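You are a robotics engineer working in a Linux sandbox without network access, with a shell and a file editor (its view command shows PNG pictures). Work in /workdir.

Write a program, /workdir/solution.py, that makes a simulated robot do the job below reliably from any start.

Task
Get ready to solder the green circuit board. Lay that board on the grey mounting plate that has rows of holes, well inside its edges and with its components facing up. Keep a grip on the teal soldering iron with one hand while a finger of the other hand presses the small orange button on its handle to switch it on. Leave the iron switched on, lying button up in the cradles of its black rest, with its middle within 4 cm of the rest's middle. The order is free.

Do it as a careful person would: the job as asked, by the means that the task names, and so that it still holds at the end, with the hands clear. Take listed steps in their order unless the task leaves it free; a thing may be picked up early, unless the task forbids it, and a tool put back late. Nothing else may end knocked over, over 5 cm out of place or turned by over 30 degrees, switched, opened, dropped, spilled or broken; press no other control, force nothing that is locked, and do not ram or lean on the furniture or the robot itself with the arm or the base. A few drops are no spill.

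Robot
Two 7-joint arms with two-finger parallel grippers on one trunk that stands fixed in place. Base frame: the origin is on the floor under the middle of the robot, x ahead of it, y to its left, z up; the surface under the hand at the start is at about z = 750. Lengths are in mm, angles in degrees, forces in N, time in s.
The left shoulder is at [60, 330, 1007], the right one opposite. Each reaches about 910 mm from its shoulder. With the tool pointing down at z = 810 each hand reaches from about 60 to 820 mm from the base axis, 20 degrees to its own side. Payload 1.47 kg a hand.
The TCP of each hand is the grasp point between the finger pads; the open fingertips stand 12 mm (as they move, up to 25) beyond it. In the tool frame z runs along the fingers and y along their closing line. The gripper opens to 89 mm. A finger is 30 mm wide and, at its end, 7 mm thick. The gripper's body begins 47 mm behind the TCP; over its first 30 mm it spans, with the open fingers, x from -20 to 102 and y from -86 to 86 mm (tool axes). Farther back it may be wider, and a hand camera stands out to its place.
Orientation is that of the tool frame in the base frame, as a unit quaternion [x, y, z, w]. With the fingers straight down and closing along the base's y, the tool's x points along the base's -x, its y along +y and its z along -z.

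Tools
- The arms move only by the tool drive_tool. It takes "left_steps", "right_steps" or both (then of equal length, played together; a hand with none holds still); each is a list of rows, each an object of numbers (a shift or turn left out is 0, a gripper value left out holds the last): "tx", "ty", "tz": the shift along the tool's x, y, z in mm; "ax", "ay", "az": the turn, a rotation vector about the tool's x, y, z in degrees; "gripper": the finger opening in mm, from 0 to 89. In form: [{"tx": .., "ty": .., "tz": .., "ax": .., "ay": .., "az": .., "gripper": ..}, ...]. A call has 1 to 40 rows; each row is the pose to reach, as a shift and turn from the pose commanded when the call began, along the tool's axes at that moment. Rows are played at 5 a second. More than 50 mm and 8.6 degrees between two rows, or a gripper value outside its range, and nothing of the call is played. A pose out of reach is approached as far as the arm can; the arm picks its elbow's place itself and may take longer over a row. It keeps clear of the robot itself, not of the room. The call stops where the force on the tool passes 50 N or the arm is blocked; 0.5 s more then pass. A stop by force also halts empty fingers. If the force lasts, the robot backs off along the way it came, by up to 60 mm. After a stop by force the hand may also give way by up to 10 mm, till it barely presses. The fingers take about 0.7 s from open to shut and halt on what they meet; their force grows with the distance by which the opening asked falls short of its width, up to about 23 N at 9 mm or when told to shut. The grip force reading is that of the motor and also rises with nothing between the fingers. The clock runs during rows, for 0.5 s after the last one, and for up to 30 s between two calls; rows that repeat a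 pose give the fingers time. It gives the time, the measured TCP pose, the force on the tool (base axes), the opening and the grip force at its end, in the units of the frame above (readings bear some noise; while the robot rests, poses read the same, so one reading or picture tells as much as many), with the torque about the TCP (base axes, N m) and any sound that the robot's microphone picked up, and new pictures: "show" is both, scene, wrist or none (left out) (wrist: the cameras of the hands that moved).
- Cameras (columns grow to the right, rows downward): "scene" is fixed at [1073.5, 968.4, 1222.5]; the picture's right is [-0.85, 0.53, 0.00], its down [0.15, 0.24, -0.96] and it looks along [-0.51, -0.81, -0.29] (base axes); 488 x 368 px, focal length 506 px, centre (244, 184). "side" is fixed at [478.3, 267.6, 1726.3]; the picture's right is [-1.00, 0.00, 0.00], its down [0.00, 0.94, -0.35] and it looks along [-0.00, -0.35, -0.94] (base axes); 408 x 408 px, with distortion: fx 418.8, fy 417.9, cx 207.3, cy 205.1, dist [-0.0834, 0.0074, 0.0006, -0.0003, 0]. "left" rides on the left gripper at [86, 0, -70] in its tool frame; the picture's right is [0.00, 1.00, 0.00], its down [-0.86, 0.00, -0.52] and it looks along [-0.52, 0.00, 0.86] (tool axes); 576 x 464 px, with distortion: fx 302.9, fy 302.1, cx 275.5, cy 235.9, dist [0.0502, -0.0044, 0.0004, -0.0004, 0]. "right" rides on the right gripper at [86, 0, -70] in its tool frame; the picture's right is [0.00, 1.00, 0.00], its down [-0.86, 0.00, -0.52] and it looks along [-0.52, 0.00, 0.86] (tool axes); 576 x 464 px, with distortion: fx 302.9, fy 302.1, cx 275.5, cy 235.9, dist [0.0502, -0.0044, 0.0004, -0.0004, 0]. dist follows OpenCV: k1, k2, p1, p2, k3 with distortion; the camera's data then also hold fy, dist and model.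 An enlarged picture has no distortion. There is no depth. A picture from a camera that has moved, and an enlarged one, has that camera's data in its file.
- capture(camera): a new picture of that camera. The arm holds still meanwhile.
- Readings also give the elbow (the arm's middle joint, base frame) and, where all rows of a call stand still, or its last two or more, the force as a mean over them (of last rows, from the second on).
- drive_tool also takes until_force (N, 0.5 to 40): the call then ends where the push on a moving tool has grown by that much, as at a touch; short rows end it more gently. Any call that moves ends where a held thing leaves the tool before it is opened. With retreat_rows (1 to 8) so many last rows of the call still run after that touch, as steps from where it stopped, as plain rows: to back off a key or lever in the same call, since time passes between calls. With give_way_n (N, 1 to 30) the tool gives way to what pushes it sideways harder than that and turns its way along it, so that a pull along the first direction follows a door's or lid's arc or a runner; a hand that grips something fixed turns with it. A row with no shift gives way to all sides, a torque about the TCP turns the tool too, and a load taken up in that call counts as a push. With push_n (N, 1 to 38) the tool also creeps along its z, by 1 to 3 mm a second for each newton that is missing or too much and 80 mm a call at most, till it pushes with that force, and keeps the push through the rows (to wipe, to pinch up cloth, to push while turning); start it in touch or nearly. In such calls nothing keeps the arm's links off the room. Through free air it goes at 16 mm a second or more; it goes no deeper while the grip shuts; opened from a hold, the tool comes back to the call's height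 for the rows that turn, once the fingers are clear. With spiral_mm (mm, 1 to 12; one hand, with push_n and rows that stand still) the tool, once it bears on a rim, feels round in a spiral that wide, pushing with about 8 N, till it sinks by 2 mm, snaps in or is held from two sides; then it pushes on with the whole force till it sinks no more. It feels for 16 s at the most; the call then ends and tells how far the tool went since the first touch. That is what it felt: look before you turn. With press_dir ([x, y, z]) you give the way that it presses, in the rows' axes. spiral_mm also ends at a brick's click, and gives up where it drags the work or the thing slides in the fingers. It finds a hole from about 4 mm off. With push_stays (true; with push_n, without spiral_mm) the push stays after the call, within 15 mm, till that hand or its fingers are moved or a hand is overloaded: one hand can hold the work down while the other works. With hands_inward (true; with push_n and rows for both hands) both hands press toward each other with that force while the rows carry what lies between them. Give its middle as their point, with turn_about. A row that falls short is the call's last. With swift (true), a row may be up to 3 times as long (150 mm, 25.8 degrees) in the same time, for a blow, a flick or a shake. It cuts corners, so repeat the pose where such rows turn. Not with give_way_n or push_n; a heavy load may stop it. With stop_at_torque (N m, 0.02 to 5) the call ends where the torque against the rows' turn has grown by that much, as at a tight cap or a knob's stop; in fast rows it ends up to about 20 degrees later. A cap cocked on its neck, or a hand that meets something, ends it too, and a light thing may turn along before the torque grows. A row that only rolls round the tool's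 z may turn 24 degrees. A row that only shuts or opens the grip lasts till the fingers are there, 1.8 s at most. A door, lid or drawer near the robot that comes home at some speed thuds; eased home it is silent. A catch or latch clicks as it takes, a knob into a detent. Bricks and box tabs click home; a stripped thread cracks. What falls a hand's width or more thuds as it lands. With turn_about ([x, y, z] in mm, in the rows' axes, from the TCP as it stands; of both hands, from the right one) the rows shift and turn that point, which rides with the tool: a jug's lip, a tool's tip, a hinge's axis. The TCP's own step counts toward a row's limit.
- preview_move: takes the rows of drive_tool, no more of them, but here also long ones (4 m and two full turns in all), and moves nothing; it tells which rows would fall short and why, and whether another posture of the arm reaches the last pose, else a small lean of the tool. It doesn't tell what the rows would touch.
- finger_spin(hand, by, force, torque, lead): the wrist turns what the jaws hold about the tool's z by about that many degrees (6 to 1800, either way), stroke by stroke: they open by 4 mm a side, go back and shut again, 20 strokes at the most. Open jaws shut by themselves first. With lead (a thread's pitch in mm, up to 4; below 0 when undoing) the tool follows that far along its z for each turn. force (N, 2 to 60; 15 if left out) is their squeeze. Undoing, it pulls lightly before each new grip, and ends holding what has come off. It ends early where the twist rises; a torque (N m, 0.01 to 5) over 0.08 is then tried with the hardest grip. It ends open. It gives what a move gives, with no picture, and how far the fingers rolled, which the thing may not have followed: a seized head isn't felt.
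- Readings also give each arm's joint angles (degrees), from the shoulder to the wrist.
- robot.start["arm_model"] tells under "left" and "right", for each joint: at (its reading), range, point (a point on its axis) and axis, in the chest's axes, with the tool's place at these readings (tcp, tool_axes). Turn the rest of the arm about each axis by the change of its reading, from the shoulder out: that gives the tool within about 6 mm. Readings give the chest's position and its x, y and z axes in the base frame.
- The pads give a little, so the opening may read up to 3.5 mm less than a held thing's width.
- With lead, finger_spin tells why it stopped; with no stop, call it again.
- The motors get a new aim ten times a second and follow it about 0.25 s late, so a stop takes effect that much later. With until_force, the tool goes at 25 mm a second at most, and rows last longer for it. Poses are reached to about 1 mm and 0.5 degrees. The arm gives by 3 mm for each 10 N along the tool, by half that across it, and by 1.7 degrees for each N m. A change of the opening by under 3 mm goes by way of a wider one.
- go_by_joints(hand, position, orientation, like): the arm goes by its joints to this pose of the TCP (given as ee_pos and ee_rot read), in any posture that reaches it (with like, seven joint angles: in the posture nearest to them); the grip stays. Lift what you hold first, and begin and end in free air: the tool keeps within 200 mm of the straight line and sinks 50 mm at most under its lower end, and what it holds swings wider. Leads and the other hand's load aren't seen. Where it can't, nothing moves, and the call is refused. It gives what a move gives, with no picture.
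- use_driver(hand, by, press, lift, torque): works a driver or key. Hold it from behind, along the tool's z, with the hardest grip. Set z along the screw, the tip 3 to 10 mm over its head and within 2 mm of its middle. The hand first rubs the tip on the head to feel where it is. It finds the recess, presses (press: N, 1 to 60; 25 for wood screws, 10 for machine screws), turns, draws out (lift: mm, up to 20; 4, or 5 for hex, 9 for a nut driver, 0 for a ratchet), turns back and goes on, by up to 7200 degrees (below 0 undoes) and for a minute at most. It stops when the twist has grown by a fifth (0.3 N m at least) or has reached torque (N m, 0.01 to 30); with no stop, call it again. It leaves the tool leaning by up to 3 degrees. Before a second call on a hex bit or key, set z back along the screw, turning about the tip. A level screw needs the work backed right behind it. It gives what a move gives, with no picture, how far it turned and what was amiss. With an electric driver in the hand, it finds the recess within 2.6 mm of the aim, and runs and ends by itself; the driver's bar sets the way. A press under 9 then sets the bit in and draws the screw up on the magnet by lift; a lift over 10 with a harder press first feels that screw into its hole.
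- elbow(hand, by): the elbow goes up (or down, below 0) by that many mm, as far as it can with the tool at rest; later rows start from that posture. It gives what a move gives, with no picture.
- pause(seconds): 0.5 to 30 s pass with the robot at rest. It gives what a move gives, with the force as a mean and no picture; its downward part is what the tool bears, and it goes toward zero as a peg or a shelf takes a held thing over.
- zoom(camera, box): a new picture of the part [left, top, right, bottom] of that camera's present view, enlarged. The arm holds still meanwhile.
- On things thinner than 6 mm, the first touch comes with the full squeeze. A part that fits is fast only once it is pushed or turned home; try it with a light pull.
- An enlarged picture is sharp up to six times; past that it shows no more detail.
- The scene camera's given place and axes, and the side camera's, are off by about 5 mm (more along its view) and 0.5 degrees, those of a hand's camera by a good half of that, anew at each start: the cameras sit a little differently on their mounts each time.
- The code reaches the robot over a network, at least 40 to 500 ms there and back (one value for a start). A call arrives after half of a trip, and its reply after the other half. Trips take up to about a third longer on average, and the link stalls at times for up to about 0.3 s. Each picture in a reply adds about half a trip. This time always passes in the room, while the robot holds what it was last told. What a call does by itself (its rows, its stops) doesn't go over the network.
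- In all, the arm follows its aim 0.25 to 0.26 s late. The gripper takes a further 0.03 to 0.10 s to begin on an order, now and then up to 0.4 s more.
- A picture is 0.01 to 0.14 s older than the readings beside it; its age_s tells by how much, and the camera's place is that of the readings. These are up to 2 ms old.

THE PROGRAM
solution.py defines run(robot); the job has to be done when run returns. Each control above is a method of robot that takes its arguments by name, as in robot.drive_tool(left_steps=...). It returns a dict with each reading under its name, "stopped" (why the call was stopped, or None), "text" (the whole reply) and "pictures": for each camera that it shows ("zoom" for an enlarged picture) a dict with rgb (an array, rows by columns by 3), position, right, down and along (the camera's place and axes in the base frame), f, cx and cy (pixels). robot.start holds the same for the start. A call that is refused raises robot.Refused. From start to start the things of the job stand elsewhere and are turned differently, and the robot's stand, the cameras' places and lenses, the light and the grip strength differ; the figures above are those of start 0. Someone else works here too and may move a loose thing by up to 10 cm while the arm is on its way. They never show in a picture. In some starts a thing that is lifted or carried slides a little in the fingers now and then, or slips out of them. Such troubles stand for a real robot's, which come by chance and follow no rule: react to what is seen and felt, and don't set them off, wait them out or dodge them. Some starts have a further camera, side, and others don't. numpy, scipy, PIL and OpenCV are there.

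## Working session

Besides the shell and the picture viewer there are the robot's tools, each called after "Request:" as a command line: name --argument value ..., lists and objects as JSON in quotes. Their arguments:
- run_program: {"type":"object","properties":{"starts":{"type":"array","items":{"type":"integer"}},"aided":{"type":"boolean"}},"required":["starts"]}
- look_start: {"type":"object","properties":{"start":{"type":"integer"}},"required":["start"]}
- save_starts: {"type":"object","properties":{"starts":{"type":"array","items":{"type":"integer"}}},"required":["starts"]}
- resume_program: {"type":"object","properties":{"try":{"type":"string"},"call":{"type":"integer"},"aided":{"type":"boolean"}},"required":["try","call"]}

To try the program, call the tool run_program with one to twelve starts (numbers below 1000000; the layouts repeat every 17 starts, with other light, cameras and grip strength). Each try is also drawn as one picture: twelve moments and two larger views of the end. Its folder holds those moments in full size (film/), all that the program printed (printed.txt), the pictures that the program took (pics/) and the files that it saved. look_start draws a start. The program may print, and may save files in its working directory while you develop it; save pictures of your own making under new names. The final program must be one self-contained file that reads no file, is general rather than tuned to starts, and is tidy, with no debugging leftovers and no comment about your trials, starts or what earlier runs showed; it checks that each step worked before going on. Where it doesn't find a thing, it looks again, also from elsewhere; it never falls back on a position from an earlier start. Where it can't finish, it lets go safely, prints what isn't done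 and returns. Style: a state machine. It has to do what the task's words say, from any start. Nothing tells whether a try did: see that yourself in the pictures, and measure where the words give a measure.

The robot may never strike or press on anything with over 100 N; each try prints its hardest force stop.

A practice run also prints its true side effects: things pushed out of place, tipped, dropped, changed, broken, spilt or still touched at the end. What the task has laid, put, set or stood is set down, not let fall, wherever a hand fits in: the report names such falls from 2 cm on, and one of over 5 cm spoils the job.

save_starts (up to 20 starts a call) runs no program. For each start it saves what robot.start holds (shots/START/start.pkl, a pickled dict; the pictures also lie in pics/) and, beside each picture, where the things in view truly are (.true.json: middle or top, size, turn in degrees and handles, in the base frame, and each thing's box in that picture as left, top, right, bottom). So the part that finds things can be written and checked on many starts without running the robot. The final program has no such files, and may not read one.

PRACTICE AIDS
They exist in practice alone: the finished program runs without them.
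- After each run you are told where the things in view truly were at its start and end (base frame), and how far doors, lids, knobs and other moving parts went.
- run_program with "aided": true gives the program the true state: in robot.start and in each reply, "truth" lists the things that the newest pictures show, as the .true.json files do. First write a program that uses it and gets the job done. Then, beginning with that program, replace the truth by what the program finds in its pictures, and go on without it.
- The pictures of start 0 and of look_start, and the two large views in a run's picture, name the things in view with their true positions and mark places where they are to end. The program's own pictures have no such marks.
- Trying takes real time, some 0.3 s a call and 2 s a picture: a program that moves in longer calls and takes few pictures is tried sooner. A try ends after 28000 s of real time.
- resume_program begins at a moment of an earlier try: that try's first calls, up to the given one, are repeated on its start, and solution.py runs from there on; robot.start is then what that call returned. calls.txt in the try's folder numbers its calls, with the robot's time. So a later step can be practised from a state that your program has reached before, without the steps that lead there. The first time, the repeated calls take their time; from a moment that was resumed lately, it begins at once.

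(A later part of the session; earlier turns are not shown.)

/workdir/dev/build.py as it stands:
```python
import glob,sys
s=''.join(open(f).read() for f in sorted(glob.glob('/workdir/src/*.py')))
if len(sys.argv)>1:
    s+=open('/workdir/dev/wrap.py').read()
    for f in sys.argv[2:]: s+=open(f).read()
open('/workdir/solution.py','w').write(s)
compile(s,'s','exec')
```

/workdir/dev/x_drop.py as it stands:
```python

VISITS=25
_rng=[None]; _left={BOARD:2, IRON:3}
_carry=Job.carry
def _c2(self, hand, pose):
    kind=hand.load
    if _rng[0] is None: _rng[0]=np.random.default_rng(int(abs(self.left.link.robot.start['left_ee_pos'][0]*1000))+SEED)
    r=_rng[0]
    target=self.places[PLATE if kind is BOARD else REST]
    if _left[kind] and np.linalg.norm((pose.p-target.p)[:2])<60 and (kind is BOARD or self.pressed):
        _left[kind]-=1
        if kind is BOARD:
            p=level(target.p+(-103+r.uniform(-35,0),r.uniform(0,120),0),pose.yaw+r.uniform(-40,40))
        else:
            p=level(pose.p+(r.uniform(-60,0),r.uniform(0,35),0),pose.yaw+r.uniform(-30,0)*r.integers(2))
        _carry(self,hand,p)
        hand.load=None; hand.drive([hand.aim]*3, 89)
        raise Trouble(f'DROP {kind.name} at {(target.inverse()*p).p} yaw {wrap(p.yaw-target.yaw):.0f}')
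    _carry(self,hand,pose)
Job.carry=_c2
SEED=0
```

```bash
cd /workdir && cat src/c_hands.py
```

```text
# ---------------------------------------------------------------------------- the hands

OPEN = 89.0
CAMERA = np.array([86.0, 0.0, -70.0])       # in tool axes
CLEAR_SIGHT = np.array([-0.29, 0.0, 0.96])  # the middle of the view that the fingers leave free
WRIST = np.array([0.0, 0.0, -247.0])
SAFE_Z = 860.0                              # an empty hand at this height is above all loose things


class Trouble(Exception):
    """A step didn't go as it should."""


@dataclass
class Grip:
    pose: Pose      # of the tool, in the thing's axes
    width: float


class Link:
    """The robot, with its newest readings."""

    def __init__(self, robot):
        self.robot, self.readings = robot, dict(robot.start)

    def call(self, control, **arguments):
        try:
            reply = getattr(self.robot, control)(**arguments)
        except self.robot.Refused as refusal:
            raise Trouble(f"{control} was refused: {refusal}") from refusal
        self.readings.update(reply)
        return reply


class Hand:
    """One arm with its gripper and camera."""

    def __init__(self, link, name):
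        self.link, self.name = link, name
        self.side = 1 if name == "left" else -1
        start = link.readings
        self.shoulder = np.add(start["chest position"], start["arm_model"][name]["point"][0])
        self.aim = self.pose
        self.load = None            # the kind of thing held
        self.hold = None            # the grip on it
        self.mount_errors = [(np.zeros(3), 1e-3)]

    @property
    def pose(self):
        readings = self.link.readings
        return Pose(readings[f"{self.name}_ee_pos"], Rotation.from_quat(readings[f"{self.name}_ee_rot"]))

    @property
    def opening(self):
        return self.link.readings[f"{self.name}_grip_width"]

    @property
    def load_pose(self):
        return self.pose * self.hold.pose.inverse()

    # ---- seeing

    def view(self, picture):
        """A picture of this hand's camera, corrected for how the camera sits on its mount."""
        if self.opening > OPEN - 2:
            self.mount_errors.append(measure_mount(View(picture, self.pose, self.opening, np.zeros(3))))
        errors, weights = zip(*self.mount_errors)
        return View(picture, self.pose, self.opening, np.average(errors, axis=0, weights=np.square(weights)))

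    def look(self):
        return self.view(self.link.call("capture", camera=self.name)["pictures"][self.name])

    def viewpoint(self, point, distance, swing=0.0):
        """A pose from which the camera has a free view of a point."""
        away = (point - self.shoulder)[:2]
        rotation = hanging(bearing(away) + swing, np.clip((np.linalg.norm(away) - 400) / 12, 0, 22))
        return Pose(point - rotation.apply(CAMERA + distance * CLEAR_SIGHT), rotation)

    # ---- planning

    def winding(self, pose):
        """About how far the wrist is turned from the middle of its range at a pose."""
        return wrap(yaw_and_tilt(pose.r)[0] - bearing(pose.apply(WRIST) - self.shoulder))

    def stretch(self, pose):
        return np.linalg.norm((pose.apply(WRIST) - self.shoulder)[:2])

    def route(self, goal):
        """The pose at each share of the way to a goal, and the way's length and angle."""
        start = self.aim
        (yaw, tilt), (goal_yaw, goal_tilt) = yaw_and_tilt(start.r), yaw_and_tilt(goal.r)
        twist = wrap(goal_yaw - yaw)
        if abs(twist) > 20:
            joint = self.side * self.link.readings[f"{self.name}_joint angles"][6]
            wound = joint + wrap(self.winding(start) - joint)
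            twist += 360 * round((self.winding(goal) - wound - twist) / 360)

        def pose_at(share):
            rotation = hanging(yaw + share * twist) * Rotation.from_rotvec(tilt + share * (goal_tilt - tilt))
            return Pose(start.p + share * (goal.p - start.p), rotation)

        return pose_at, np.linalg.norm(goal.p - start.p), abs(twist) + np.degrees(np.linalg.norm(goal_tilt - tilt))

    def rows(self, poses, opening=None):
        """Poses as the robot takes them: shifts and turns from the commanded pose, with no jump in the turns."""
        rows, last = [], np.zeros(3)
        for pose in poses:
            step = self.aim.inverse() * pose
            short = step.r.as_rotvec(degrees=True)
            long = short * (1 - 360 / max(np.linalg.norm(short), 1e-9)) if short.any() else short
            last = short if np.linalg.norm(short - last) <= np.linalg.norm(long - last) else long
            rows.append(dict(zip(("tx", "ty", "tz", "ax", "ay", "az"), np.r_[step.p, last].tolist())))
            if opening is not None:
                rows[-1]["gripper"] = float(opening)
        return {f"{self.name}_steps": rows}

    def can_reach(self, goal, *then):
        pose_at = self.route(goal)[0]
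        poses = [pose_at(share) for share in np.linspace(0, 1, 9)[1:]] + list(then)
        return "every row is in reach" in self.link.call("preview_move", **self.rows(poses))["text"]

    # ---- moving

    def drive(self, poses, opening=None, **options):
        """Play poses as rows; tells why the robot stopped early, if it did."""
        stopped = self.link.call("drive_tool", **self.rows(poses, opening), **options)["stopped"] or ""
        goal, reached = poses[-1], self.pose
        if stopped or not near(goal, reached, 3, 1.5):
            self.aim = reached
        else:
            miss = goal.inverse() * reached
            self.aim = goal * Pose(0.2 * miss.p, Rotation.from_rotvec(0.2 * miss.r.as_rotvec()))
        slipped = "left the tool" in stopped
        self.check_load(slipped)
        return "" if slipped else stopped

    def check_load(self, slipped=False):
        if self.load and (slipped or self.opening < self.hold.width - 5):
            name = self.load.name
            self.release()
            raise Trouble(f"the {name} is no longer in the {self.name} hand")

    def move(self, goal, opening=None):
        """Go to a pose through free air, starting and ending gently."""
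        pace, spin = (20, 6) if self.load else (45, 8.2)
        for _ in range(6):
            pose_at, length, angle = self.route(goal)
            needed = np.pi / 2 * max(length / pace, angle / spin, 1)
            part = min(1.0, 38 / needed, 170 / max(angle, 1))
            shares = part * (1 - np.cos(np.linspace(0, np.pi, int(np.ceil(part * needed)) + 1)[1:])) / 2
            stopped = self.drive([pose_at(share) for share in shares] + [pose_at(part)], opening)
            if stopped:
                raise Trouble(f"the {self.name} hand was stopped: {stopped}")
            if near(goal, self.pose, 3, 1.5):
                return
        raise Trouble(f"the {self.name} hand can't get to {np.round(goal.p)}")

    def feel(self, goal, force, pace, rebound=0.0):
        """Go slowly toward a pose till the tool meets something, then up by `rebound`; tells whether it met it."""
        pose_at, length, angle = self.route(goal)
        count = int(np.clip(np.ceil(max(length / pace, angle / 2)), 1, 37))
        poses = [pose_at(share) for share in np.linspace(0, 1, count + 1)[1:]] + [goal]
        if rebound:
            return bool(self.drive(poses + [goal.shifted(rebound * UP)] * 2, until_force=force, retreat_rows=2))
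        return bool(self.drive(poses, until_force=force))

    def grasp(self, kind, pose, width):
        """Shut the fingers on a thing at a known pose."""
        self.drive([self.aim] * 3, 0)
        found = self.opening
        if not -5 < found - width < 4:
            self.release()
            raise Trouble(f"the {self.name} hand shut to {found:.0f} mm, which isn't the {kind.name}")
        self.load, self.hold = kind, Grip(pose.inverse() * self.pose, width)

    def release(self):
        self.load = None
        self.drive([self.aim] * 3, min(self.opening + 16, OPEN))

    def rise(self):
        """Take the empty hand straight up to where it can travel."""
        if self.aim.p[2] < SAFE_Z - 25:
            self.move(self.aim.shifted((SAFE_Z - self.aim.p[2]) * UP))

    def park(self):
        """Take the empty hand out of the other's way, high above the bench."""
        home = Pose(self.shoulder + (350, 70 * self.side, -40), hanging(0))
        if not near(home, self.pose, 10, 5):
            self.rise()
            self.move(home, OPEN)
```

```bash
cd /workdir && cat src/d_job.py
```

```text
# ---------------------------------------------------------------------------- the job

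CARRY = 43.0            # a carried thing's height above the bench: just over the rest's cradles
VISITS = 12             # how often a state may be entered for one task before that task is given up
SEARCH_POINTS = [(480, 150), (480, -130), (480, 420), (480, -380), (680, 100), (640, -180), (650, 400)]
TASKS = {BOARD: "the circuit board lies on the mounting plate with its components up",
         IRON: "the soldering iron lies switched on in its rest"}

PRESS_ROLL = -48.0                          # the pressing hand leans away from the holding one
PRESS_EDGE = np.array([0.0, -6.0, 24.0])    # the lowest edge of its shut fingers (tool axes)
PRESSES = [(3, 0), (3, 0), (3.5, 2), (3.5, -2), (5, 0)]     # force, and shift along the handle


def board_grip(yaw, lean):
    """A grip on two opposite edges of the board, with the fingertips just off the ground."""
    width = BOARD.length if yaw % 180 else BOARD.width
    rotation = hanging(yaw, lean)
    contact = np.array([-lean / 4, 0, fingertip(width)])
    height = 1.5 - BOARD.height + (15 + contact[0]) * np.sin(np.radians(lean))
    return Grip(Pose(height * UP - rotation.apply(contact), rotation), width)


def iron_grip(x, yaw, lean=0.0, clearance=1.5):
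    """A grip across the iron's handle, with the fingertips `clearance` off the ground."""
    rotation = hanging(yaw, lean)
    height = clearance - IRON.height + 15 * np.sin(np.radians(abs(lean)))
    return Grip(Pose((x, 0, height) - rotation.apply(fingertip(IRON.width) * UP), rotation), IRON.width)


# Held ahead of its lamps with the wrist leaning to the tip, the iron has its button free and in sight.
WORKING_X = 21.5
WORKING_GRIP = iron_grip(WORKING_X, 0, -10)
SEAT = Pose((np.mean(CRADLES_X) + 6 - WORKING_X, 0, CRADLE_FLOOR + IRON.height))    # fingers between the cradles


class Bench:
    """Where the things were last seen or left."""

    def __init__(self):
        self.places = {}

    def support(self, kind, point):
        """The height of what a thing at this point would lie on."""
        if kind is IRON and REST in self.places:
            x, y, _ = self.places[REST].inverse().apply(point)
            if abs(x - np.mean(CRADLES_X)) < 45 and abs(y) < 12:
                return self.places[REST].p[2] + CRADLE_FLOOR
        if kind in (BOARD, IRON) and PLATE in self.places:
            x, y, _ = self.places[PLATE].inverse().apply(point)
            if abs(x) < PLATE.length / 2 and abs(y) < PLATE.width / 2:
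                return self.places[PLATE].p[2]
        return BENCH_Z

    def overhang(self, kind, pose):
        """How far a thing at this pose is from lying on what is there."""
        return abs(pose.p[2] - kind.height - self.support(kind, pose.p))

    def guesses(self, view, kind):
        """Poses at which a thing may lie: its last place, then wherever its colour shows."""
        if kind in self.places:
            last = self.places[kind]
            yield level((*last.p[:2], self.support(kind, last.p) + kind.height), last.yaw)
        rises = {BOARD: (0, PLATE.height), IRON: (0, REST.height + CRADLE_FLOOR, REST.height + CRADLE_TOP)}
        for pose in rough_places(view, kind):
            ray = view.position - pose.p
            options = [pose.shifted(ray * rise / ray[2]) for rise in rises.get(kind, (0,))]
            yield from sorted(options, key=lambda option: self.overhang(kind, option))

    def fits(self, view, kind):
        """Fits of a thing's outline in a view, the likeliest first."""
        for guess in self.guesses(view, kind):
            flat = fit_outline(view, kind, guess, FLAT)
            if self.overhang(kind, flat.pose) < 2:
                yield flat
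            if kind in (BOARD, IRON) and flat.match > 0.15:
                yield fit_askew(view, kind, flat.pose)

    def spot(self, view, kind):
        """Find a thing in a view and note its place; tells whether it was found."""
        best = None
        for fit in self.fits(view, kind):
            if fit.good and (best is None or fit.match > best.match):
                pose = identify(view, kind, fit.pose, self.places.get(kind))
                best = best if pose is None else replace(fit, pose=pose)
            if best and best.match > 0.88:
                break
        if best:
            self.places[kind] = best.pose
        return best is not None

    def others(self, kind):
        return [(other, pose) for other, pose in self.places.items() if other is not kind]

    def blocks(self, kind, grip):
        """Whether another thing stands where the fingers have to go for a grip."""
        sides = [side * (grip.width / 2 + out) for side in (-1, 1) for out in (2, 10, 19)]
        tips = (self.places[kind] * grip.pose).apply(box(range(-15, 16, 5), sides, (fingertip(grip.width),)))
        return any(other.contains(pose.inverse().apply(tips)) for other, pose in self.others(kind))

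    def room(self, kind, pose):
        """How far a thing at this pose is from all the others."""
        taken = np.vstack([place.apply(other.footprint()) for other, place in self.others(kind)])
        return cdist(pose.apply(kind.footprint())[:, :2], taken[:, :2]).min()

    def free_spot(self, kind):
        """A pose on bare bench in front of the plate, pointing right, where both hands can work."""
        x = self.places[PLATE].apply(PLATE.corners)[:, 0].min() - 160
        spots = [level((x, y, BENCH_Z + kind.height), -90) for y in (10, 50, -30, 90, -70, 130, -110, 170, 210)]
        return max(spots, key=lambda spot: min(self.room(kind, spot), 65))

    def board_is_placed(self):
        """Whether the board lies flat on the plate, well inside its edges."""
        corners = (self.places[PLATE].inverse() * self.places[BOARD]).apply(BOARD.corners)
        margins = (PLATE.length / 2, PLATE.width / 2) - np.abs(corners[:, :2])
        return margins.min() > 35 and np.abs(corners[:, 2] - BOARD.height).max() < 8

    def iron_is_placed(self):
        """Whether the iron's handle lies in both cradles, with the iron's middle near the rest's."""
        iron = self.places[REST].inverse() * self.places[IRON]
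        x, y, z = np.abs(iron.inverse().apply(box(CRADLES_X, (0,), SEAT.p[2:]))).max(axis=0)
        return x < IRON.length / 2 and y < 5 and z < 7 and np.linalg.norm(iron.apply(IRON_MIDDLE)[:2]) < 30


class State(Enum):
    SURVEY = auto()
    CHECK_BOARD = auto()
    PICK_BOARD = auto()
    LAY_BOARD = auto()
    CHECK_IRON = auto()
    SHIFT_IRON = auto()
    ROLL_IRON = auto()
    PICK_IRON = auto()
    SWITCH_ON = auto()
    LAY_IRON = auto()
    RECOVER = auto()
    GIVE_UP = auto()
    FINISH = auto()


class Job:
    """The state machine: each state is the method of its name and gives the next state."""

    def __init__(self, robot):
        link = Link(robot)
        self.hands = self.left, self.right = Hand(link, "left"), Hand(link, "right")
        self.start_pictures = robot.start["pictures"]
        self.bench = Bench()
        self.places = self.bench.places
        self.tasks = [BOARD, IRON, BOARD]   # the board is looked at once more at the end
        self.done = set()
        self.visits = Counter()
        self.failed_grips = []              # tool poses that got no hold
        self.pressed = False

    def run(self):
        state = State.SURVEY
        while state is not State.FINISH:
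            self.visits[state] += 1
            if self.visits[state] > VISITS:
                state = State.GIVE_UP
            try:
                state = getattr(self, state.name.lower())()
            except Trouble as trouble:
                print(f"{state.name}: {trouble}")
                state = State.RECOVER
        self.finish()

    def next_task(self):
        if not self.tasks:
            return State.FINISH
        return State.CHECK_BOARD if self.tasks[0] is BOARD else State.CHECK_IRON

    def task_done(self):
        self.done.add(self.tasks.pop(0))
        self.visits.clear()
        return self.next_task()

    # ---- looking

    def make_way(self, hand):
        """Get an empty hand ready to travel, with the other one out of its way."""
        (self.right if hand is self.left else self.left).park()
        hand.rise()

    def views(self, kind):
        """Fresh views of a thing: from around its last place, then from all over the bench."""
        wanted = [(np.array([x, y, BENCH_Z]), 320, swing) for swing in (0, 60) for x, y in SEARCH_POINTS]
        if kind in self.places:
            close = 320 if kind is PLATE else 200
            wanted[:0] = [(self.places[kind].p, close + more, swing) for more, swing in ((0, 0), (60, 50), (60, -50))]
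        for point, distance, swing in wanted:
            hand = min(self.hands, key=lambda h: np.linalg.norm(point - h.shoulder))
            pose = hand.viewpoint(point, distance, swing)
            self.make_way(hand)
            if hand.can_reach(pose):
                hand.move(pose, OPEN)
                yield hand.look()

    def locate(self, kind):
        """Go and look for a thing, and again from close by if it is at a new place; gives the last view."""
        for _ in range(2):
            last = self.places.get(kind)
            view = next((view for view in self.views(kind) if self.bench.spot(view, kind)), None)
            if view is None:
                raise Trouble(f"the {kind.name} isn't to be seen")
            if last is not None and gap(last, self.places[kind])[0] < 30:
                break
        return view

    def confirm(self, shows, kind, view):
        """Whether a mark of a thing shows in this view or in one of a few others."""
        pose = self.places[kind]
        return shows(view, pose) or any(shows(other, pose) for other in islice(self.views(kind), 3))

    def watch_iron(self):
        """Measure how the iron sits in the right hand; tells whether its lamp is lit."""
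        hand = self.right
        view = hand.look()
        hand.check_load()
        fit = fit_outline(view, IRON, hand.load_pose, IN_HAND)
        if fit.match < 0.6 or not button_shows(view, fit.pose):
            raise Trouble("the soldering iron isn't as it should be in the hand")
        hand.hold = Grip(fit.pose.inverse() * hand.pose, IRON.width)
        if not near(hand.hold.pose, WORKING_GRIP.pose, 8, 9):
            raise Trouble("the soldering iron has slid too far in the hand")
        return lamp_shows_lit(view, fit.pose)

    # ---- handling

    def choose_grip(self, kind, options):
        """The first pair of a hand and a grip that is free, in reach and hasn't failed; or None."""
        for hand, grip in options:
            tool = self.places[kind] * grip.pose
            awkward = abs(hand.winding(tool)) > 158 or hand.stretch(tool) > 700
            failed = any(near(tool, other, 6, 10) for other in self.failed_grips)
            if not (awkward or failed or self.bench.blocks(kind, grip)):
                self.make_way(hand)
                if hand.can_reach(tool.shifted(75 * UP), tool):
                    return hand, grip
        return None

    def require_grip(self, kind, options):
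        choice = self.choose_grip(kind, options)
        if choice is None:
            self.failed_grips.clear()
            raise Trouble(f"there is no way left to get at the {kind.name}")
        return choice

    def pick(self, kind, hand, grip):
        """Come down on a thing, watching that it stays where it is, then grip and lift it."""
        self.done.discard(kind)
        self.failed_grips.append(self.places[kind] * grip.pose)
        for height, opening, tolerance in ((75, OPEN, 25), (28, min(grip.width + 22, OPEN), 8)):
            expected = self.places[kind]
            hand.move((expected * grip.pose).shifted(height * UP), opening)
            if not self.bench.spot(hand.look(), kind):
                raise Trouble(f"the {kind.name} isn't to be seen under the hand")
            shift = self.places[kind].p - expected.p
            if np.linalg.norm(shift[:2]) > tolerance or abs(wrap(self.places[kind].yaw - expected.yaw)) > 10:
                raise Trouble(f"the {kind.name} isn't where it was")
        goal = self.places[kind] * grip.pose
        if hand.feel(goal, 3, 3) and hand.pose.p[2] > goal.p[2] + 2:
            raise Trouble(f"the fingers met something above the {kind.name}")
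        hand.grasp(kind, self.places[kind], grip.width)
        self.failed_grips.clear()
        self.carry(hand, level(self.places[kind].p, self.places[kind].yaw))

    def carry(self, hand, pose):
        """Bring the held thing over a pose, at carrying height."""
        kind = hand.load
        goal = Pose((*pose.p[:2], BENCH_Z + CARRY + kind.height), pose.r) * hand.hold.pose
        if not hand.can_reach(goal):
            raise Trouble(f"the {hand.name} hand can't take the {kind.name} to {np.round(pose.p)}")
        try:
            hand.move(goal)
        finally:
            self.places[kind] = hand.load_pose

    def lower(self, hand, pose):
        """Lower the held thing until it bears on something; tells how far above the given pose that is."""
        goal = pose * hand.hold.pose
        height = np.inf
        for _ in range(3):
            if not hand.feel(goal.shifted(-6 * UP), 2, 1.2):
                return -np.inf
            before, height = height, hand.pose.p[2] - goal.p[2]
            if height < 3 or before - height < 1.5:
                break
        return height

    def let_go(self, hand):
        self.places[hand.load] = hand.load_pose
        hand.release()
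        hand.rise()

    def set_aside(self, hand):
        """Lay the held thing on bare bench, pointing right or as near to that as the wrist allows."""
        spot = self.bench.free_spot(hand.load)
        poses = [spot * level((0, 0, 0), yaw) for yaw in (0, 45, 90, 135, 180)]
        pose = min(poses, key=lambda p: max(abs(hand.winding(p * hand.hold.pose)), 135))
        self.carry(hand, pose)
        self.lower(hand, pose)
        self.let_go(hand)

    def over_button(self, height, back):
        """The pressing hand's pose with its lowest edge above the held iron's button and toward the handle's end."""
        iron = self.right.load_pose
        rotation = hanging(iron.yaw + 90, 0, PRESS_ROLL)
        edge = iron.apply(BUTTON) + height * UP - back * heading(iron.yaw)
        return Pose(edge - rotation.apply(PRESS_EDGE), rotation)

    def press_until_lit(self):
        """Press the held iron's button with the left hand's finger until the lamp is lit."""
        presser = self.left
        presser.move(self.over_button(50, 70), 0)
        try:
            presser.move(self.over_button(16, 22))
            self.watch_iron()
            for force, shift in PRESSES:
                presser.move(self.over_button(6, shift))
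                presser.feel(self.over_button(-7, shift), force, 0.6, rebound=14)
                self.pressed = True
                presser.move(self.over_button(16, 22))
                if self.watch_iron():
                    return
            raise Trouble("the soldering iron's lamp stays dark")
        finally:
            presser.move(self.over_button(60, 100))
            presser.park()

    def aim_at_rest(self, side):
        """Bring the held iron over its seat, watching the rest; gives that seat, or None if the iron has slid."""
        hand = self.right
        for _ in range(4):
            aimed = self.places[REST] * SEAT.shifted((0, side, 0))
            self.carry(hand, aimed)
            view, iron = hand.look(), hand.load_pose
            if not (button_shows(view, iron) and lamp_shows_lit(view, iron)):
                return None
            view.hide(iron.apply(IRON.corners))
            view.hide(iron.apply(SHAFT))
            if not self.bench.spot(view, REST):
                raise Trouble("the iron rest isn't to be seen under the hand")
            seat = self.places[REST] * SEAT.shifted((0, side, 0))
            if near(aimed, seat, 3, 2):
                return seat
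        raise Trouble("the iron rest doesn't stay in one place")

    # ---- the states

    def survey(self):
        for hand in self.hands:
            view = hand.view(self.start_pictures[hand.name])
            for kind in (PLATE, REST, BOARD, IRON):
                if kind not in self.places:
                    self.bench.spot(view, kind)
        for kind in (PLATE, BOARD):
            if kind not in self.places:
                self.locate(kind)
        return State.PICK_BOARD

    def check_board(self):
        view = self.locate(PLATE)
        if not self.bench.spot(view, BOARD):
            view = self.locate(BOARD)
        if not self.confirm(components_show, BOARD, view):
            return State.GIVE_UP
        return self.task_done() if self.bench.board_is_placed() else State.PICK_BOARD

    def pick_board(self):
        board, plate = self.places[BOARD], self.places[PLATE]
        options = []
        for hand in sorted(self.hands, key=lambda h: np.linalg.norm(board.p + plate.p - 2 * h.shoulder)):
            beyond_reach = np.linalg.norm((plate.p - hand.shoulder)[:2]) - 680
            lean = np.degrees(np.arcsin(np.clip(beyond_reach / -WRIST[2], 0, 0.5)))
            grips = [board_grip(yaw, lean) for yaw in (0, 90, 180, 270)]
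            grips.sort(key=lambda grip: (grip.width, abs(hand.winding(board * grip.pose))))
            options += [(hand, grip) for grip in grips]
        self.pick(BOARD, *self.require_grip(BOARD, options))
        return State.LAY_BOARD

    def lay_board(self):
        hand = self.left if self.left.load else self.right
        plate = self.places[PLATE]
        yaw = bearing(plate.p - hand.shoulder) - yaw_and_tilt(hand.hold.pose.r)[0]
        pose = level(plate.p + BOARD.height * UP, yaw)
        self.carry(hand, pose)
        if not -5 < self.lower(hand, pose) < 15:
            raise Trouble("the circuit board didn't meet the plate at the plate's height")
        self.let_go(hand)
        return State.CHECK_BOARD

    def check_iron(self):
        if PLATE not in self.places:
            self.locate(PLATE)
        self.locate(REST)
        view = self.locate(IRON)
        if not self.confirm(button_shows, IRON, view):
            return State.ROLL_IRON if self.bench.room(IRON, self.places[IRON]) > 40 else State.SHIFT_IRON
        if self.pressed and self.bench.iron_is_placed() and self.confirm(lamp_shows_lit, IRON, view):
            return self.task_done()
        return State.PICK_IRON

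    def shift_iron(self):
        """Move the iron to bare bench with whichever grip can take it."""
        iron = self.places[IRON]
        options = []
        for clearance, x in product((1.5, 6), (WORKING_X, 8, -4, 36)):
            pairs = product(self.hands, [iron_grip(x, yaw, 0, clearance) for yaw in (0, 180)])
            options += sorted(pairs, key=lambda o: o[0].stretch(iron * o[1].pose) + abs(o[0].winding(iron * o[1].pose)))
        hand, grip = self.require_grip(IRON, options)
        self.pick(IRON, hand, grip)
        self.set_aside(hand)
        return State.CHECK_IRON

    def roll_iron(self):
        """Tip the iron onto its next side with the edge of the shut fingers on its top face."""
        iron = self.places[IRON]
        across = heading(iron.yaw + 90)
        grips = [Grip(Pose((WORKING_X, 17, IRON.height + fingertip(0)), hanging(yaw)), 0) for yaw in (90, -90)]
        choice = self.choose_grip(IRON, product((self.right, self.left), grips))
        if choice is None:
            return State.SHIFT_IRON
        hand, touch = choice[0], iron * choice[1].pose
        hand.move(touch.shifted(50 * UP), 0)
        hand.move(touch.shifted(10 * UP))
        if not hand.feel(touch.shifted(-4 * UP), 2, 1.2):
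            raise Trouble("the fingers didn't meet the soldering iron")
        angles = np.radians(np.arange(4, 81, 4))
        arc = [(4 * a + 12 * np.sin(a)) * across + 13 * (np.cos(a) - 1) * UP for a in angles]
        hand.drive([hand.aim.shifted(step) for step in arc + [arc[-1] + 6 * across]])
        hand.rise()
        return State.CHECK_IRON

    def pick_iron(self):
        choice = self.choose_grip(IRON, [(self.right, WORKING_GRIP)])
        if choice is None:
            return State.SHIFT_IRON
        self.pick(IRON, *choice)
        return State.SWITCH_ON

    def switch_on(self):
        self.carry(self.right, self.bench.free_spot(IRON))
        lit = self.watch_iron()
        if not (lit and self.pressed):
            self.press_until_lit()
        return State.LAY_IRON

    def lay_iron(self):
        hand = self.right
        for side in (0, 0, 1.5, -1.5, 3, -3):
            seat = self.aim_at_rest(side)
            if seat is None:
                return State.SWITCH_ON
            above = seat.shifted(19 * UP) * hand.hold.pose
            hand.move(above)
            if -5 < self.lower(hand, seat) < 6:
                self.let_go(hand)
                return State.CHECK_IRON
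            hand.move(above)
        raise Trouble("the soldering iron doesn't go down into the cradles")

    def recover(self):
        """Empty and raise both hands, so that the present task can begin again."""
        for hand in self.hands:
            hand.check_load()
            if hand.load:
                self.set_aside(hand)
            hand.rise()
        return self.next_task()

    def give_up(self):
        """Drop the present task; whatever is still held is set down where it is."""
        for hand in self.hands:
            with suppress(Trouble):
                if hand.load:
                    hand.feel(hand.aim.shifted(-(CARRY + 20) * UP), 2, 2)
                    self.let_go(hand)
        self.done.discard(self.tasks[0])
        self.tasks = [task for task in self.tasks if task is not self.tasks[0]]
        self.visits.clear()
        return self.next_task()

    def finish(self):
        for hand in self.hands:
            with suppress(Trouble):
                hand.park()
        for task, wording in TASKS.items():
            print(f"{'Done' if task in self.done else 'Not done'}: {wording}")


def run(robot):
    Job(robot).run()
```

```bash
cd /workdir && python3 dev/build.py dev dev/x_drop.py && cat dev/t2.py && cat dev/wrap.py && timeout 550 python3 dev/t2.py | tail -50
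```

```text
exec(open('dev/lib.py').read())
t0=time.time()
for s in range(17):
    T=start_truth(s); line=f'{s} '
    for h in ('left','right'):
        v=start_view(s,h); B=Bench(); line+=' || '
        for k in (PLATE,REST,BOARD,IRON):
            if B.spot(v,k):
                p=B.places[k]; e=np.linalg.norm(p.p-T[k].p); a=wrap(p.yaw-T[k].yaw)
                if k in (PLATE,BOARD): a=wrap(2*a)/2
                line+=f' {k.name.split()[-1]} {e:.0f}/{a:.0f}'+(' BAD' if e>8 or abs(a)>4 else '')
                if k is IRON: line+=f' sh[{shaft_contrast(v,p):.2f} {shaft_contrast(v,p*HALF_TURN):.2f}] b{int(button_shows(v,p))} l{int(lamp_shows_lit(v,p))}'
                if k is BOARD: line+=f' g{read(v,v.colour("green"),p.apply(BOARD_FACE)).mean():.2f}'
    print(line)
print(time.time()-t0)


# ============ development wrapper
import pickle as _pk, json as _js
np.set_printoptions(suppress=True, precision=1, linewidth=200)
_N = [0]; _TR = {}; _SAVE = []; _LOG = open('log.txt', 'w'); _LINK = [None]
def _log(*a):
    print(*a, file=_LOG); _LOG.flush()
_print = print
def print(*a, **k):
    _print(*a, **k)
    if 'file' not in k: _print('!!', *a, file=_LOG)
def _truth(T):
    T = {(t['name'], 'top' in t): t for t in T}; o = {}
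    if ('circuit board', False) in T: t = T['circuit board', False]; o[BOARD] = (level(np.add(t['centre'], (0, 0, -1)), t['yaw']), t.get('tilt'))
    if ('mounting plate', True) in T: t = T['mounting plate', True]; o[PLATE] = (level(t['top'], t['yaw']), 0)
    if ('soldering iron', False) in T: t = T['soldering iron', False]; o[IRON] = (level(t['centre'], t['yaw'] + 90) * Pose(-IRON_MIDDLE), t.get('tilt'))
    if ('iron rest', False) in T: t = T['iron rest', False]; o[REST] = (level(np.add(t['centre'], (0, 0, -13)), t['yaw'] + 90), t.get('tilt'))
    return o
_call = Link.call
def _c(self, control, **a):
    _LINK[0] = self
    r = _call(self, control, **a); _N[0] += 1
    if control == 'drive_tool':
        h = 'left' if 'left_steps' in a else 'right'
        heard = [l for l in r['text'].split('\n') if 'heard' in l]
        _log(f"  #{_N[0]} t={r['time']:.0f} {h} n={len(a[h+'_steps'])} {r[h+'_ee_pos']} j7={r[h+'_joint angles'][6]} w={r[h+'_grip_width']} F={r[h+'_wrist_force']}", a.get('until_force', ''), (r['stopped'] or '')[:90], *heard)
    elif control == 'preview_move':
        if 'every row is in reach' not in r['text']: _log(f'  #{_N[0]} preview', r['text'][:300].replace('\n', ' | '))
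    elif control == 'capture':
        _TR.clear(); _TR.update(_truth(r.get('truth', [])))
        h = a['camera']; p = dict(r['pictures'][h]); p.pop('rgb')
        _SAVE.append(dict(n=_N[0], hand=h, pic=p, truth=r.get('truth'), readings={k: v for k, v in self.readings.items() if k not in ('pictures', 'truth', 'text', 'arm_model')}))
        _log(f'  #{_N[0]} capture {h}')
    return r
Link.call = _c
_hv = Hand.view
def _v(self, picture):
    v = _hv(self, picture)
    e = self.pose.r.inv().apply(v.position - picture['position'])
    if self.opening > 87: _log('     mount', self.mount_errors[-1][0], round(self.mount_errors[-1][1], 2), '->', e)
    if _SAVE: _SAVE[-1]['mount'] = e; _SAVE[-1]['load_pose'] = None if self.load is None else (self.load.name, self.hold.pose.inverse().p, self.hold.pose.inverse().r.as_quat())
    return v
Hand.view = _v
_fo = fit_outline
def fit_outline(views, kind, start, freedom, *a, **k):
    f = _fo(views, kind, start, freedom, *a, **k)
    e = ''
    if kind in _TR:
        t = _TR[kind][0]; e = f'err {t.r.inv().apply(f.pose.p - t.p)} {wrap(2 * (f.pose.yaw - t.yaw)) / 2:.1f} truetilt {_TR[kind][1]}'
    _log(f"     fit {kind.name.split()[-1]} {'flat' if freedom is FLAT else 'loose' if freedom is LOOSE else 'hand'} m={f.match:.2f} sp={f.spread:.1f} {f.pose.p} {f.pose.r.as_euler('ZYX', degrees=True)}", e)
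    return f
fit_outline_ = fit_outline
def _wrapf(name):
    f = globals()[name]
    def g(*a, **k):
        r = f(*a, **k); _log('     ', name, r if not isinstance(r, float) and not isinstance(r, np.floating) else round(float(r), 2)); return r
    globals()[name] = g
for _n in ('lamp_shows_lit', 'button_shows', 'components_show', 'shaft_contrast', 'cradle_contrast'): _wrapf(_n)
for _s in State:
    def _mk(name, f):
        def g(self):
            _log('==', name); return f(self)
        return g
    setattr(Job, _s.name.lower(), _mk(_s.name, getattr(Job, _s.name.lower())))
_run = run
def run(robot):
    _TR.update(_truth(robot.start.get('truth', [])))
    try: _run(robot)
    finally: _pk.dump(_SAVE, open('views.pkl', 'wb')); _LOG.flush()
0  ||  plate 4/0 rest 2/0 board 1/-0 g0.90 ||  plate 8/1 rest 3/0 iron 3/0 sh[0.40 0.01] b1 l0
1  ||  plate 3/-0 board 1/-0 g0.93 iron 2/-0 sh[0.35 0.02] b1 l0 ||  plate 5/0 rest 0/0 iron 3/1 sh[0.26 0.00] b0 l0
2  ||  plate 4/-0 rest 3/-0 board 1/0 g0.90 iron 2/-0 sh[0.41 0.01] b1 l0 ||  plate 5/0 rest 2/-0 iron 1/-0 sh[0.38 0.00] b1 l0
3  ||  plate 4/-0 board 1/0 g0.64 ||  plate 2/-0 rest 1/-0 board 2/0 g0.95 iron 1/-0 sh[0.24 0.01] b1 l0
4  ||  plate 5/-0 rest 4/0 board 2/-0 g0.88 iron 3/-0 sh[0.29 0.00] b1 l0 ||  plate 8/0 rest 3/-0 iron 3/-0 sh[0.32 0.02] b1 l0
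5  ||  plate 6/0 board 3/-0 g0.91 iron 3/-0 sh[0.39 0.05] b1 l0 ||  plate 3/0 rest 1/-0 iron 1/-0 sh[0.25 0.07] b1 l0
6  ||  plate 2/-0 rest 1/-0 board 1/1 g0.93 iron 1/0 sh[0.33 0.01] b1 l0 ||  plate 4/-1 rest 2/-0 iron 2/1 sh[0.43 0.01] b1 l0
7  ||  plate 1/0 board 1/0 g0.90 iron 1/0 sh[0.57 0.05] b1 l0 ||  plate 4/1 rest 0/0 iron 2/0 sh[0.23 0.04] b1 l0
8  ||  plate 4/0 board 0/1 g0.90 iron 2/-0 sh[0.30 0.00] b0 l0 ||  plate 3/1 rest 0/0 iron 2/-0 sh[0.46 0.00] b1 l0
9  ||  plate 5/-0 rest 4/-0 board 3/-0 g0.93 ||  rest 1/-0 board 1/-0 g0.78 iron 0/-0 sh[0.50 0.00] b0 l0
10  ||  plate 3/-0 board 1/0 g0.89 iron 2/0 sh[0.33 0.01] b1 l0 ||  plate 8/-0 rest 4/0 iron 3/0 sh[0.22 0.00] b1 l0
11  ||  plate 4/0 board 2/0 g0.87 iron 2/-0 sh[0.53 0.02] b1 l0 ||  plate 5/1 rest 2/-0 board 2/0 g0.93 iron 3/0 sh[0.00 0.02] b1 l0
12  ||  rest 2/-0 board 1/-0 g0.88 iron 2/-1 sh[0.00 0.03] b1 l0 ||  rest 1/-0 iron 1/0 sh[0.40 0.00] b0 l0
13  ||  plate 1/0 rest 1/-0 board 1/-0 g0.90 iron 0/0 sh[0.36 0.02] b1 l0 ||  plate 3/0 rest 1/-0 board 0/-0 g0.87 iron 1/0 sh[0.26 0.01] b1 l0
14  ||  plate 2/-0 board 1/0 g0.89 ||  plate 5/0 rest 2/-0 iron 1/0 sh[0.28 0.00] b1 l0
15  ||  plate 4/0 board 3/0 g0.86 ||  plate 6/-0 rest 4/-0 iron 2/0 sh[0.25 0.01] b1 l0
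16  ||  plate 3/0 rest 2/-0 board 1/0 g0.87 ||  rest 2/0 iron 1/-0 sh[0.48 0.00] b0 l0
19.244994163513184
```

```bash
cd /workdir && cat dev/lib.py && cat dev/t10.py && ls runs | tail -20
```

```text
import glob,json,pickle,time,sys,os
_src=''.join(open(f).read() for f in sorted(glob.glob('/workdir/src/*.py')))
exec(compile(_src,'sol','exec'))
np.set_printoptions(suppress=True,linewidth=200)
def start_truth(s):
    T={}
    for f in glob.glob(f'/workdir/shots/{s}/pics/*.true.json'):
        for t in json.load(open(f))['things']: T[(t['name'],'top' in t)]=t
    return truth_poses(T)
def truth_poses(T):
    if isinstance(T,list): T={(t['name'],'top' in t):t for t in T}
    o={}
    if ('circuit board',False) in T: t=T['circuit board',False]; o[BOARD]=level(np.add(t['centre'],(0,0,-1)),t['yaw'])
    if ('mounting plate',True) in T: t=T['mounting plate',True]; o[PLATE]=level(t['top'],t['yaw'])
    if ('soldering iron',False) in T: t=T['soldering iron',False]; o[IRON]=level(t['centre'],t['yaw']+90)*Pose(-IRON_MIDDLE)
    if ('iron rest',False) in T: t=T['iron rest',False]; o[REST]=level(np.add(t['centre'],(0,0,-13)),t['yaw']+90)
    return o
def start_view(s,h,cal=True):
    d=pickle.load(open(f'/workdir/shots/{s}/start.pkl','rb'))
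    a=(d['pictures'][h],Pose(d[h+'_ee_pos'],Rotation.from_quat(d[h+'_ee_rot'])),d[h+'_grip_width'])
    v=View(*a,np.zeros(3))
    if cal: v=View(*a,measure_mount(v)[0])
    v.raw=d['pictures'][h]['rgb']
    return v
def draw(im,v,kind,pose,col=(255,0,255),k=1):
    for p in outline(v,kind,pose)[1]: cv2.circle(im,tuple(np.rint((p+.5)*k-.5).astype(int)),0 if k==1 else 1,col,-1)
def run_views(run):
    out={}
    files=[f for f in sorted(glob.glob(f'/workdir/runs/{run}/pics/*.png')) if not os.path.basename(f).startswith('000')]
    L=pickle.load(open(f'/workdir/runs/{run}/views.pkl','rb'))
    assert len(files)>=len(L),(len(files),len(L))
    for d,f in zip(L,files[-len(L):]):
        assert d['hand'] in f or 'zoom' in f
        d['file']=f; out[d['n']]=d
    return out
def mkview(d,w=None):
    h=d['hand']; r=d['readings']; o='left' if h=='right' else 'right'
    pic=dict(d['pic'],rgb=cv2.imread(d['file'])[:,:,::-1].copy())
    if h+'_ee_pos' not in r:
        Rc=np.array([pic['right'],pic['down'],pic['along']]).T; Rt=np.array([[0,1,0],[-0.857,0,-0.515],[-0.515,0,0.857]]).T
        R=Rotation.from_matrix(Rc@Rt.T); tool=Pose(pic['position']-R.apply(CAMERA),R)
        v=View(pic,tool,w if w is not None else (18 if d.get('load_pose') else 89),d['mount']); v.raw=pic['rgb']
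    else:
        P=lambda h:Pose(r[h+'_ee_pos'],Rotation.from_quat(r[h+'_ee_rot']))
        v=View(pic,P(h),r[h+'_grip_width'],d['mount']); v.raw=pic['rgb']
        for part in finger_parts(r[o+'_grip_width']): v.hide(P(o).apply(part))
        v.other=P(o)
    v.truth=truth_poses(d['truth'] or [])
    lp=d.get('load_pose'); v.load=None if not lp else v.tool*Pose(lp[1],Rotation.from_quat(lp[2]))
    return v
def crop(v,P,w,h,k,marks=(),outl=()):
    im=v.raw.copy(); e=(v.clear>0).astype(np.uint8); im=cv2.resize(im,None,fx=k,fy=k,interpolation=cv2.INTER_CUBIC)
    cs,_=cv2.findContours(cv2.resize(e,None,fx=k,fy=k,interpolation=cv2.INTER_NEAREST),cv2.RETR_LIST,cv2.CHAIN_APPROX_NONE); cv2.drawContours(im,cs,-1,(255,0,0),1)
    for kind,pose in outl: draw(im,v,kind,pose,k=k)
    for p in marks: cv2.circle(im,tuple(np.rint((v.project(p)+.5)*k).astype(int)),2,(0,255,0),-1)
    c=(v.project(P)*k).astype(int)+1000; im=cv2.copyMakeBorder(im,1000,1000,1000,1000,0)
    return im[c[1]-h//2:c[1]+h//2,c[0]-w//2:c[0]+w//2]
def sheet(ims,cols,f='dev/v.png'):
    ims=list(ims)
    while len(ims)%cols: ims.append(ims[0]*0)
    cv2.imwrite(f,np.vstack([np.hstack(ims[i:i+cols]) for i in range(0,len(ims),cols)])[:,:,::-1])
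exec(open('dev/lib.py').read())
ims=[]; cnt={}
for run in sys.argv[1:]:
    D=run_views(run); last={}
    for n,d in D.items():
        tr={t['name']:t for t in d['truth'] or [] if 'centre' in t}
        for t in d['truth'] or []:
            if 'centre' in t or t['name']=='mounting plate': last[t['name'],'top' in t]=t
        for kind in (IRON,BOARD):
            t=tr.get(kind.name)
            if not t or d.get('load_pose') or t['centre'][1]<-500: continue
            tilt=t.get('tilt',0)
            if min(tilt%90,-tilt%90)<4: continue
            key=(run,tuple(t['centre'])); cnt[key]=cnt.get(key,0)+1
            if cnt[key]>4: continue
            v=mkview(d); B=Bench(); T=truth_poses(last)
            for k in (PLATE,REST):
                if k in T: B.places[k]=T[k]
            ok=B.spot(v,kind)
            if not ok: print(run,n,kind.name,'not found',tilt); ims.append(crop(v,t['centre'],400,400,1.5)); continue
            p=B.places[kind]; c=p.apply(IRON_MIDDLE if kind is IRON else (0,0,1))
            print(run,n,kind.name,'tilt',tilt,'err',(c-t['centre']).round(1),p.r.as_euler('ZYX',degrees=True).round(0),t.get('foot_top_z'))
            if kind is IRON: ims.append(crop(v,p.p,400,400,1.5,[],[(kind,p)]))
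sheet(ims[:12],4)
010_start0
011_start1
011_start2
011_start3
011_start4
011_start5
011_start6
011_start7
011_start8
012_start10
012_start9
013_start2
013_start7
014_start12
014_start14
015_start13
015_start15
016_start11
016_start16
016_start3
```

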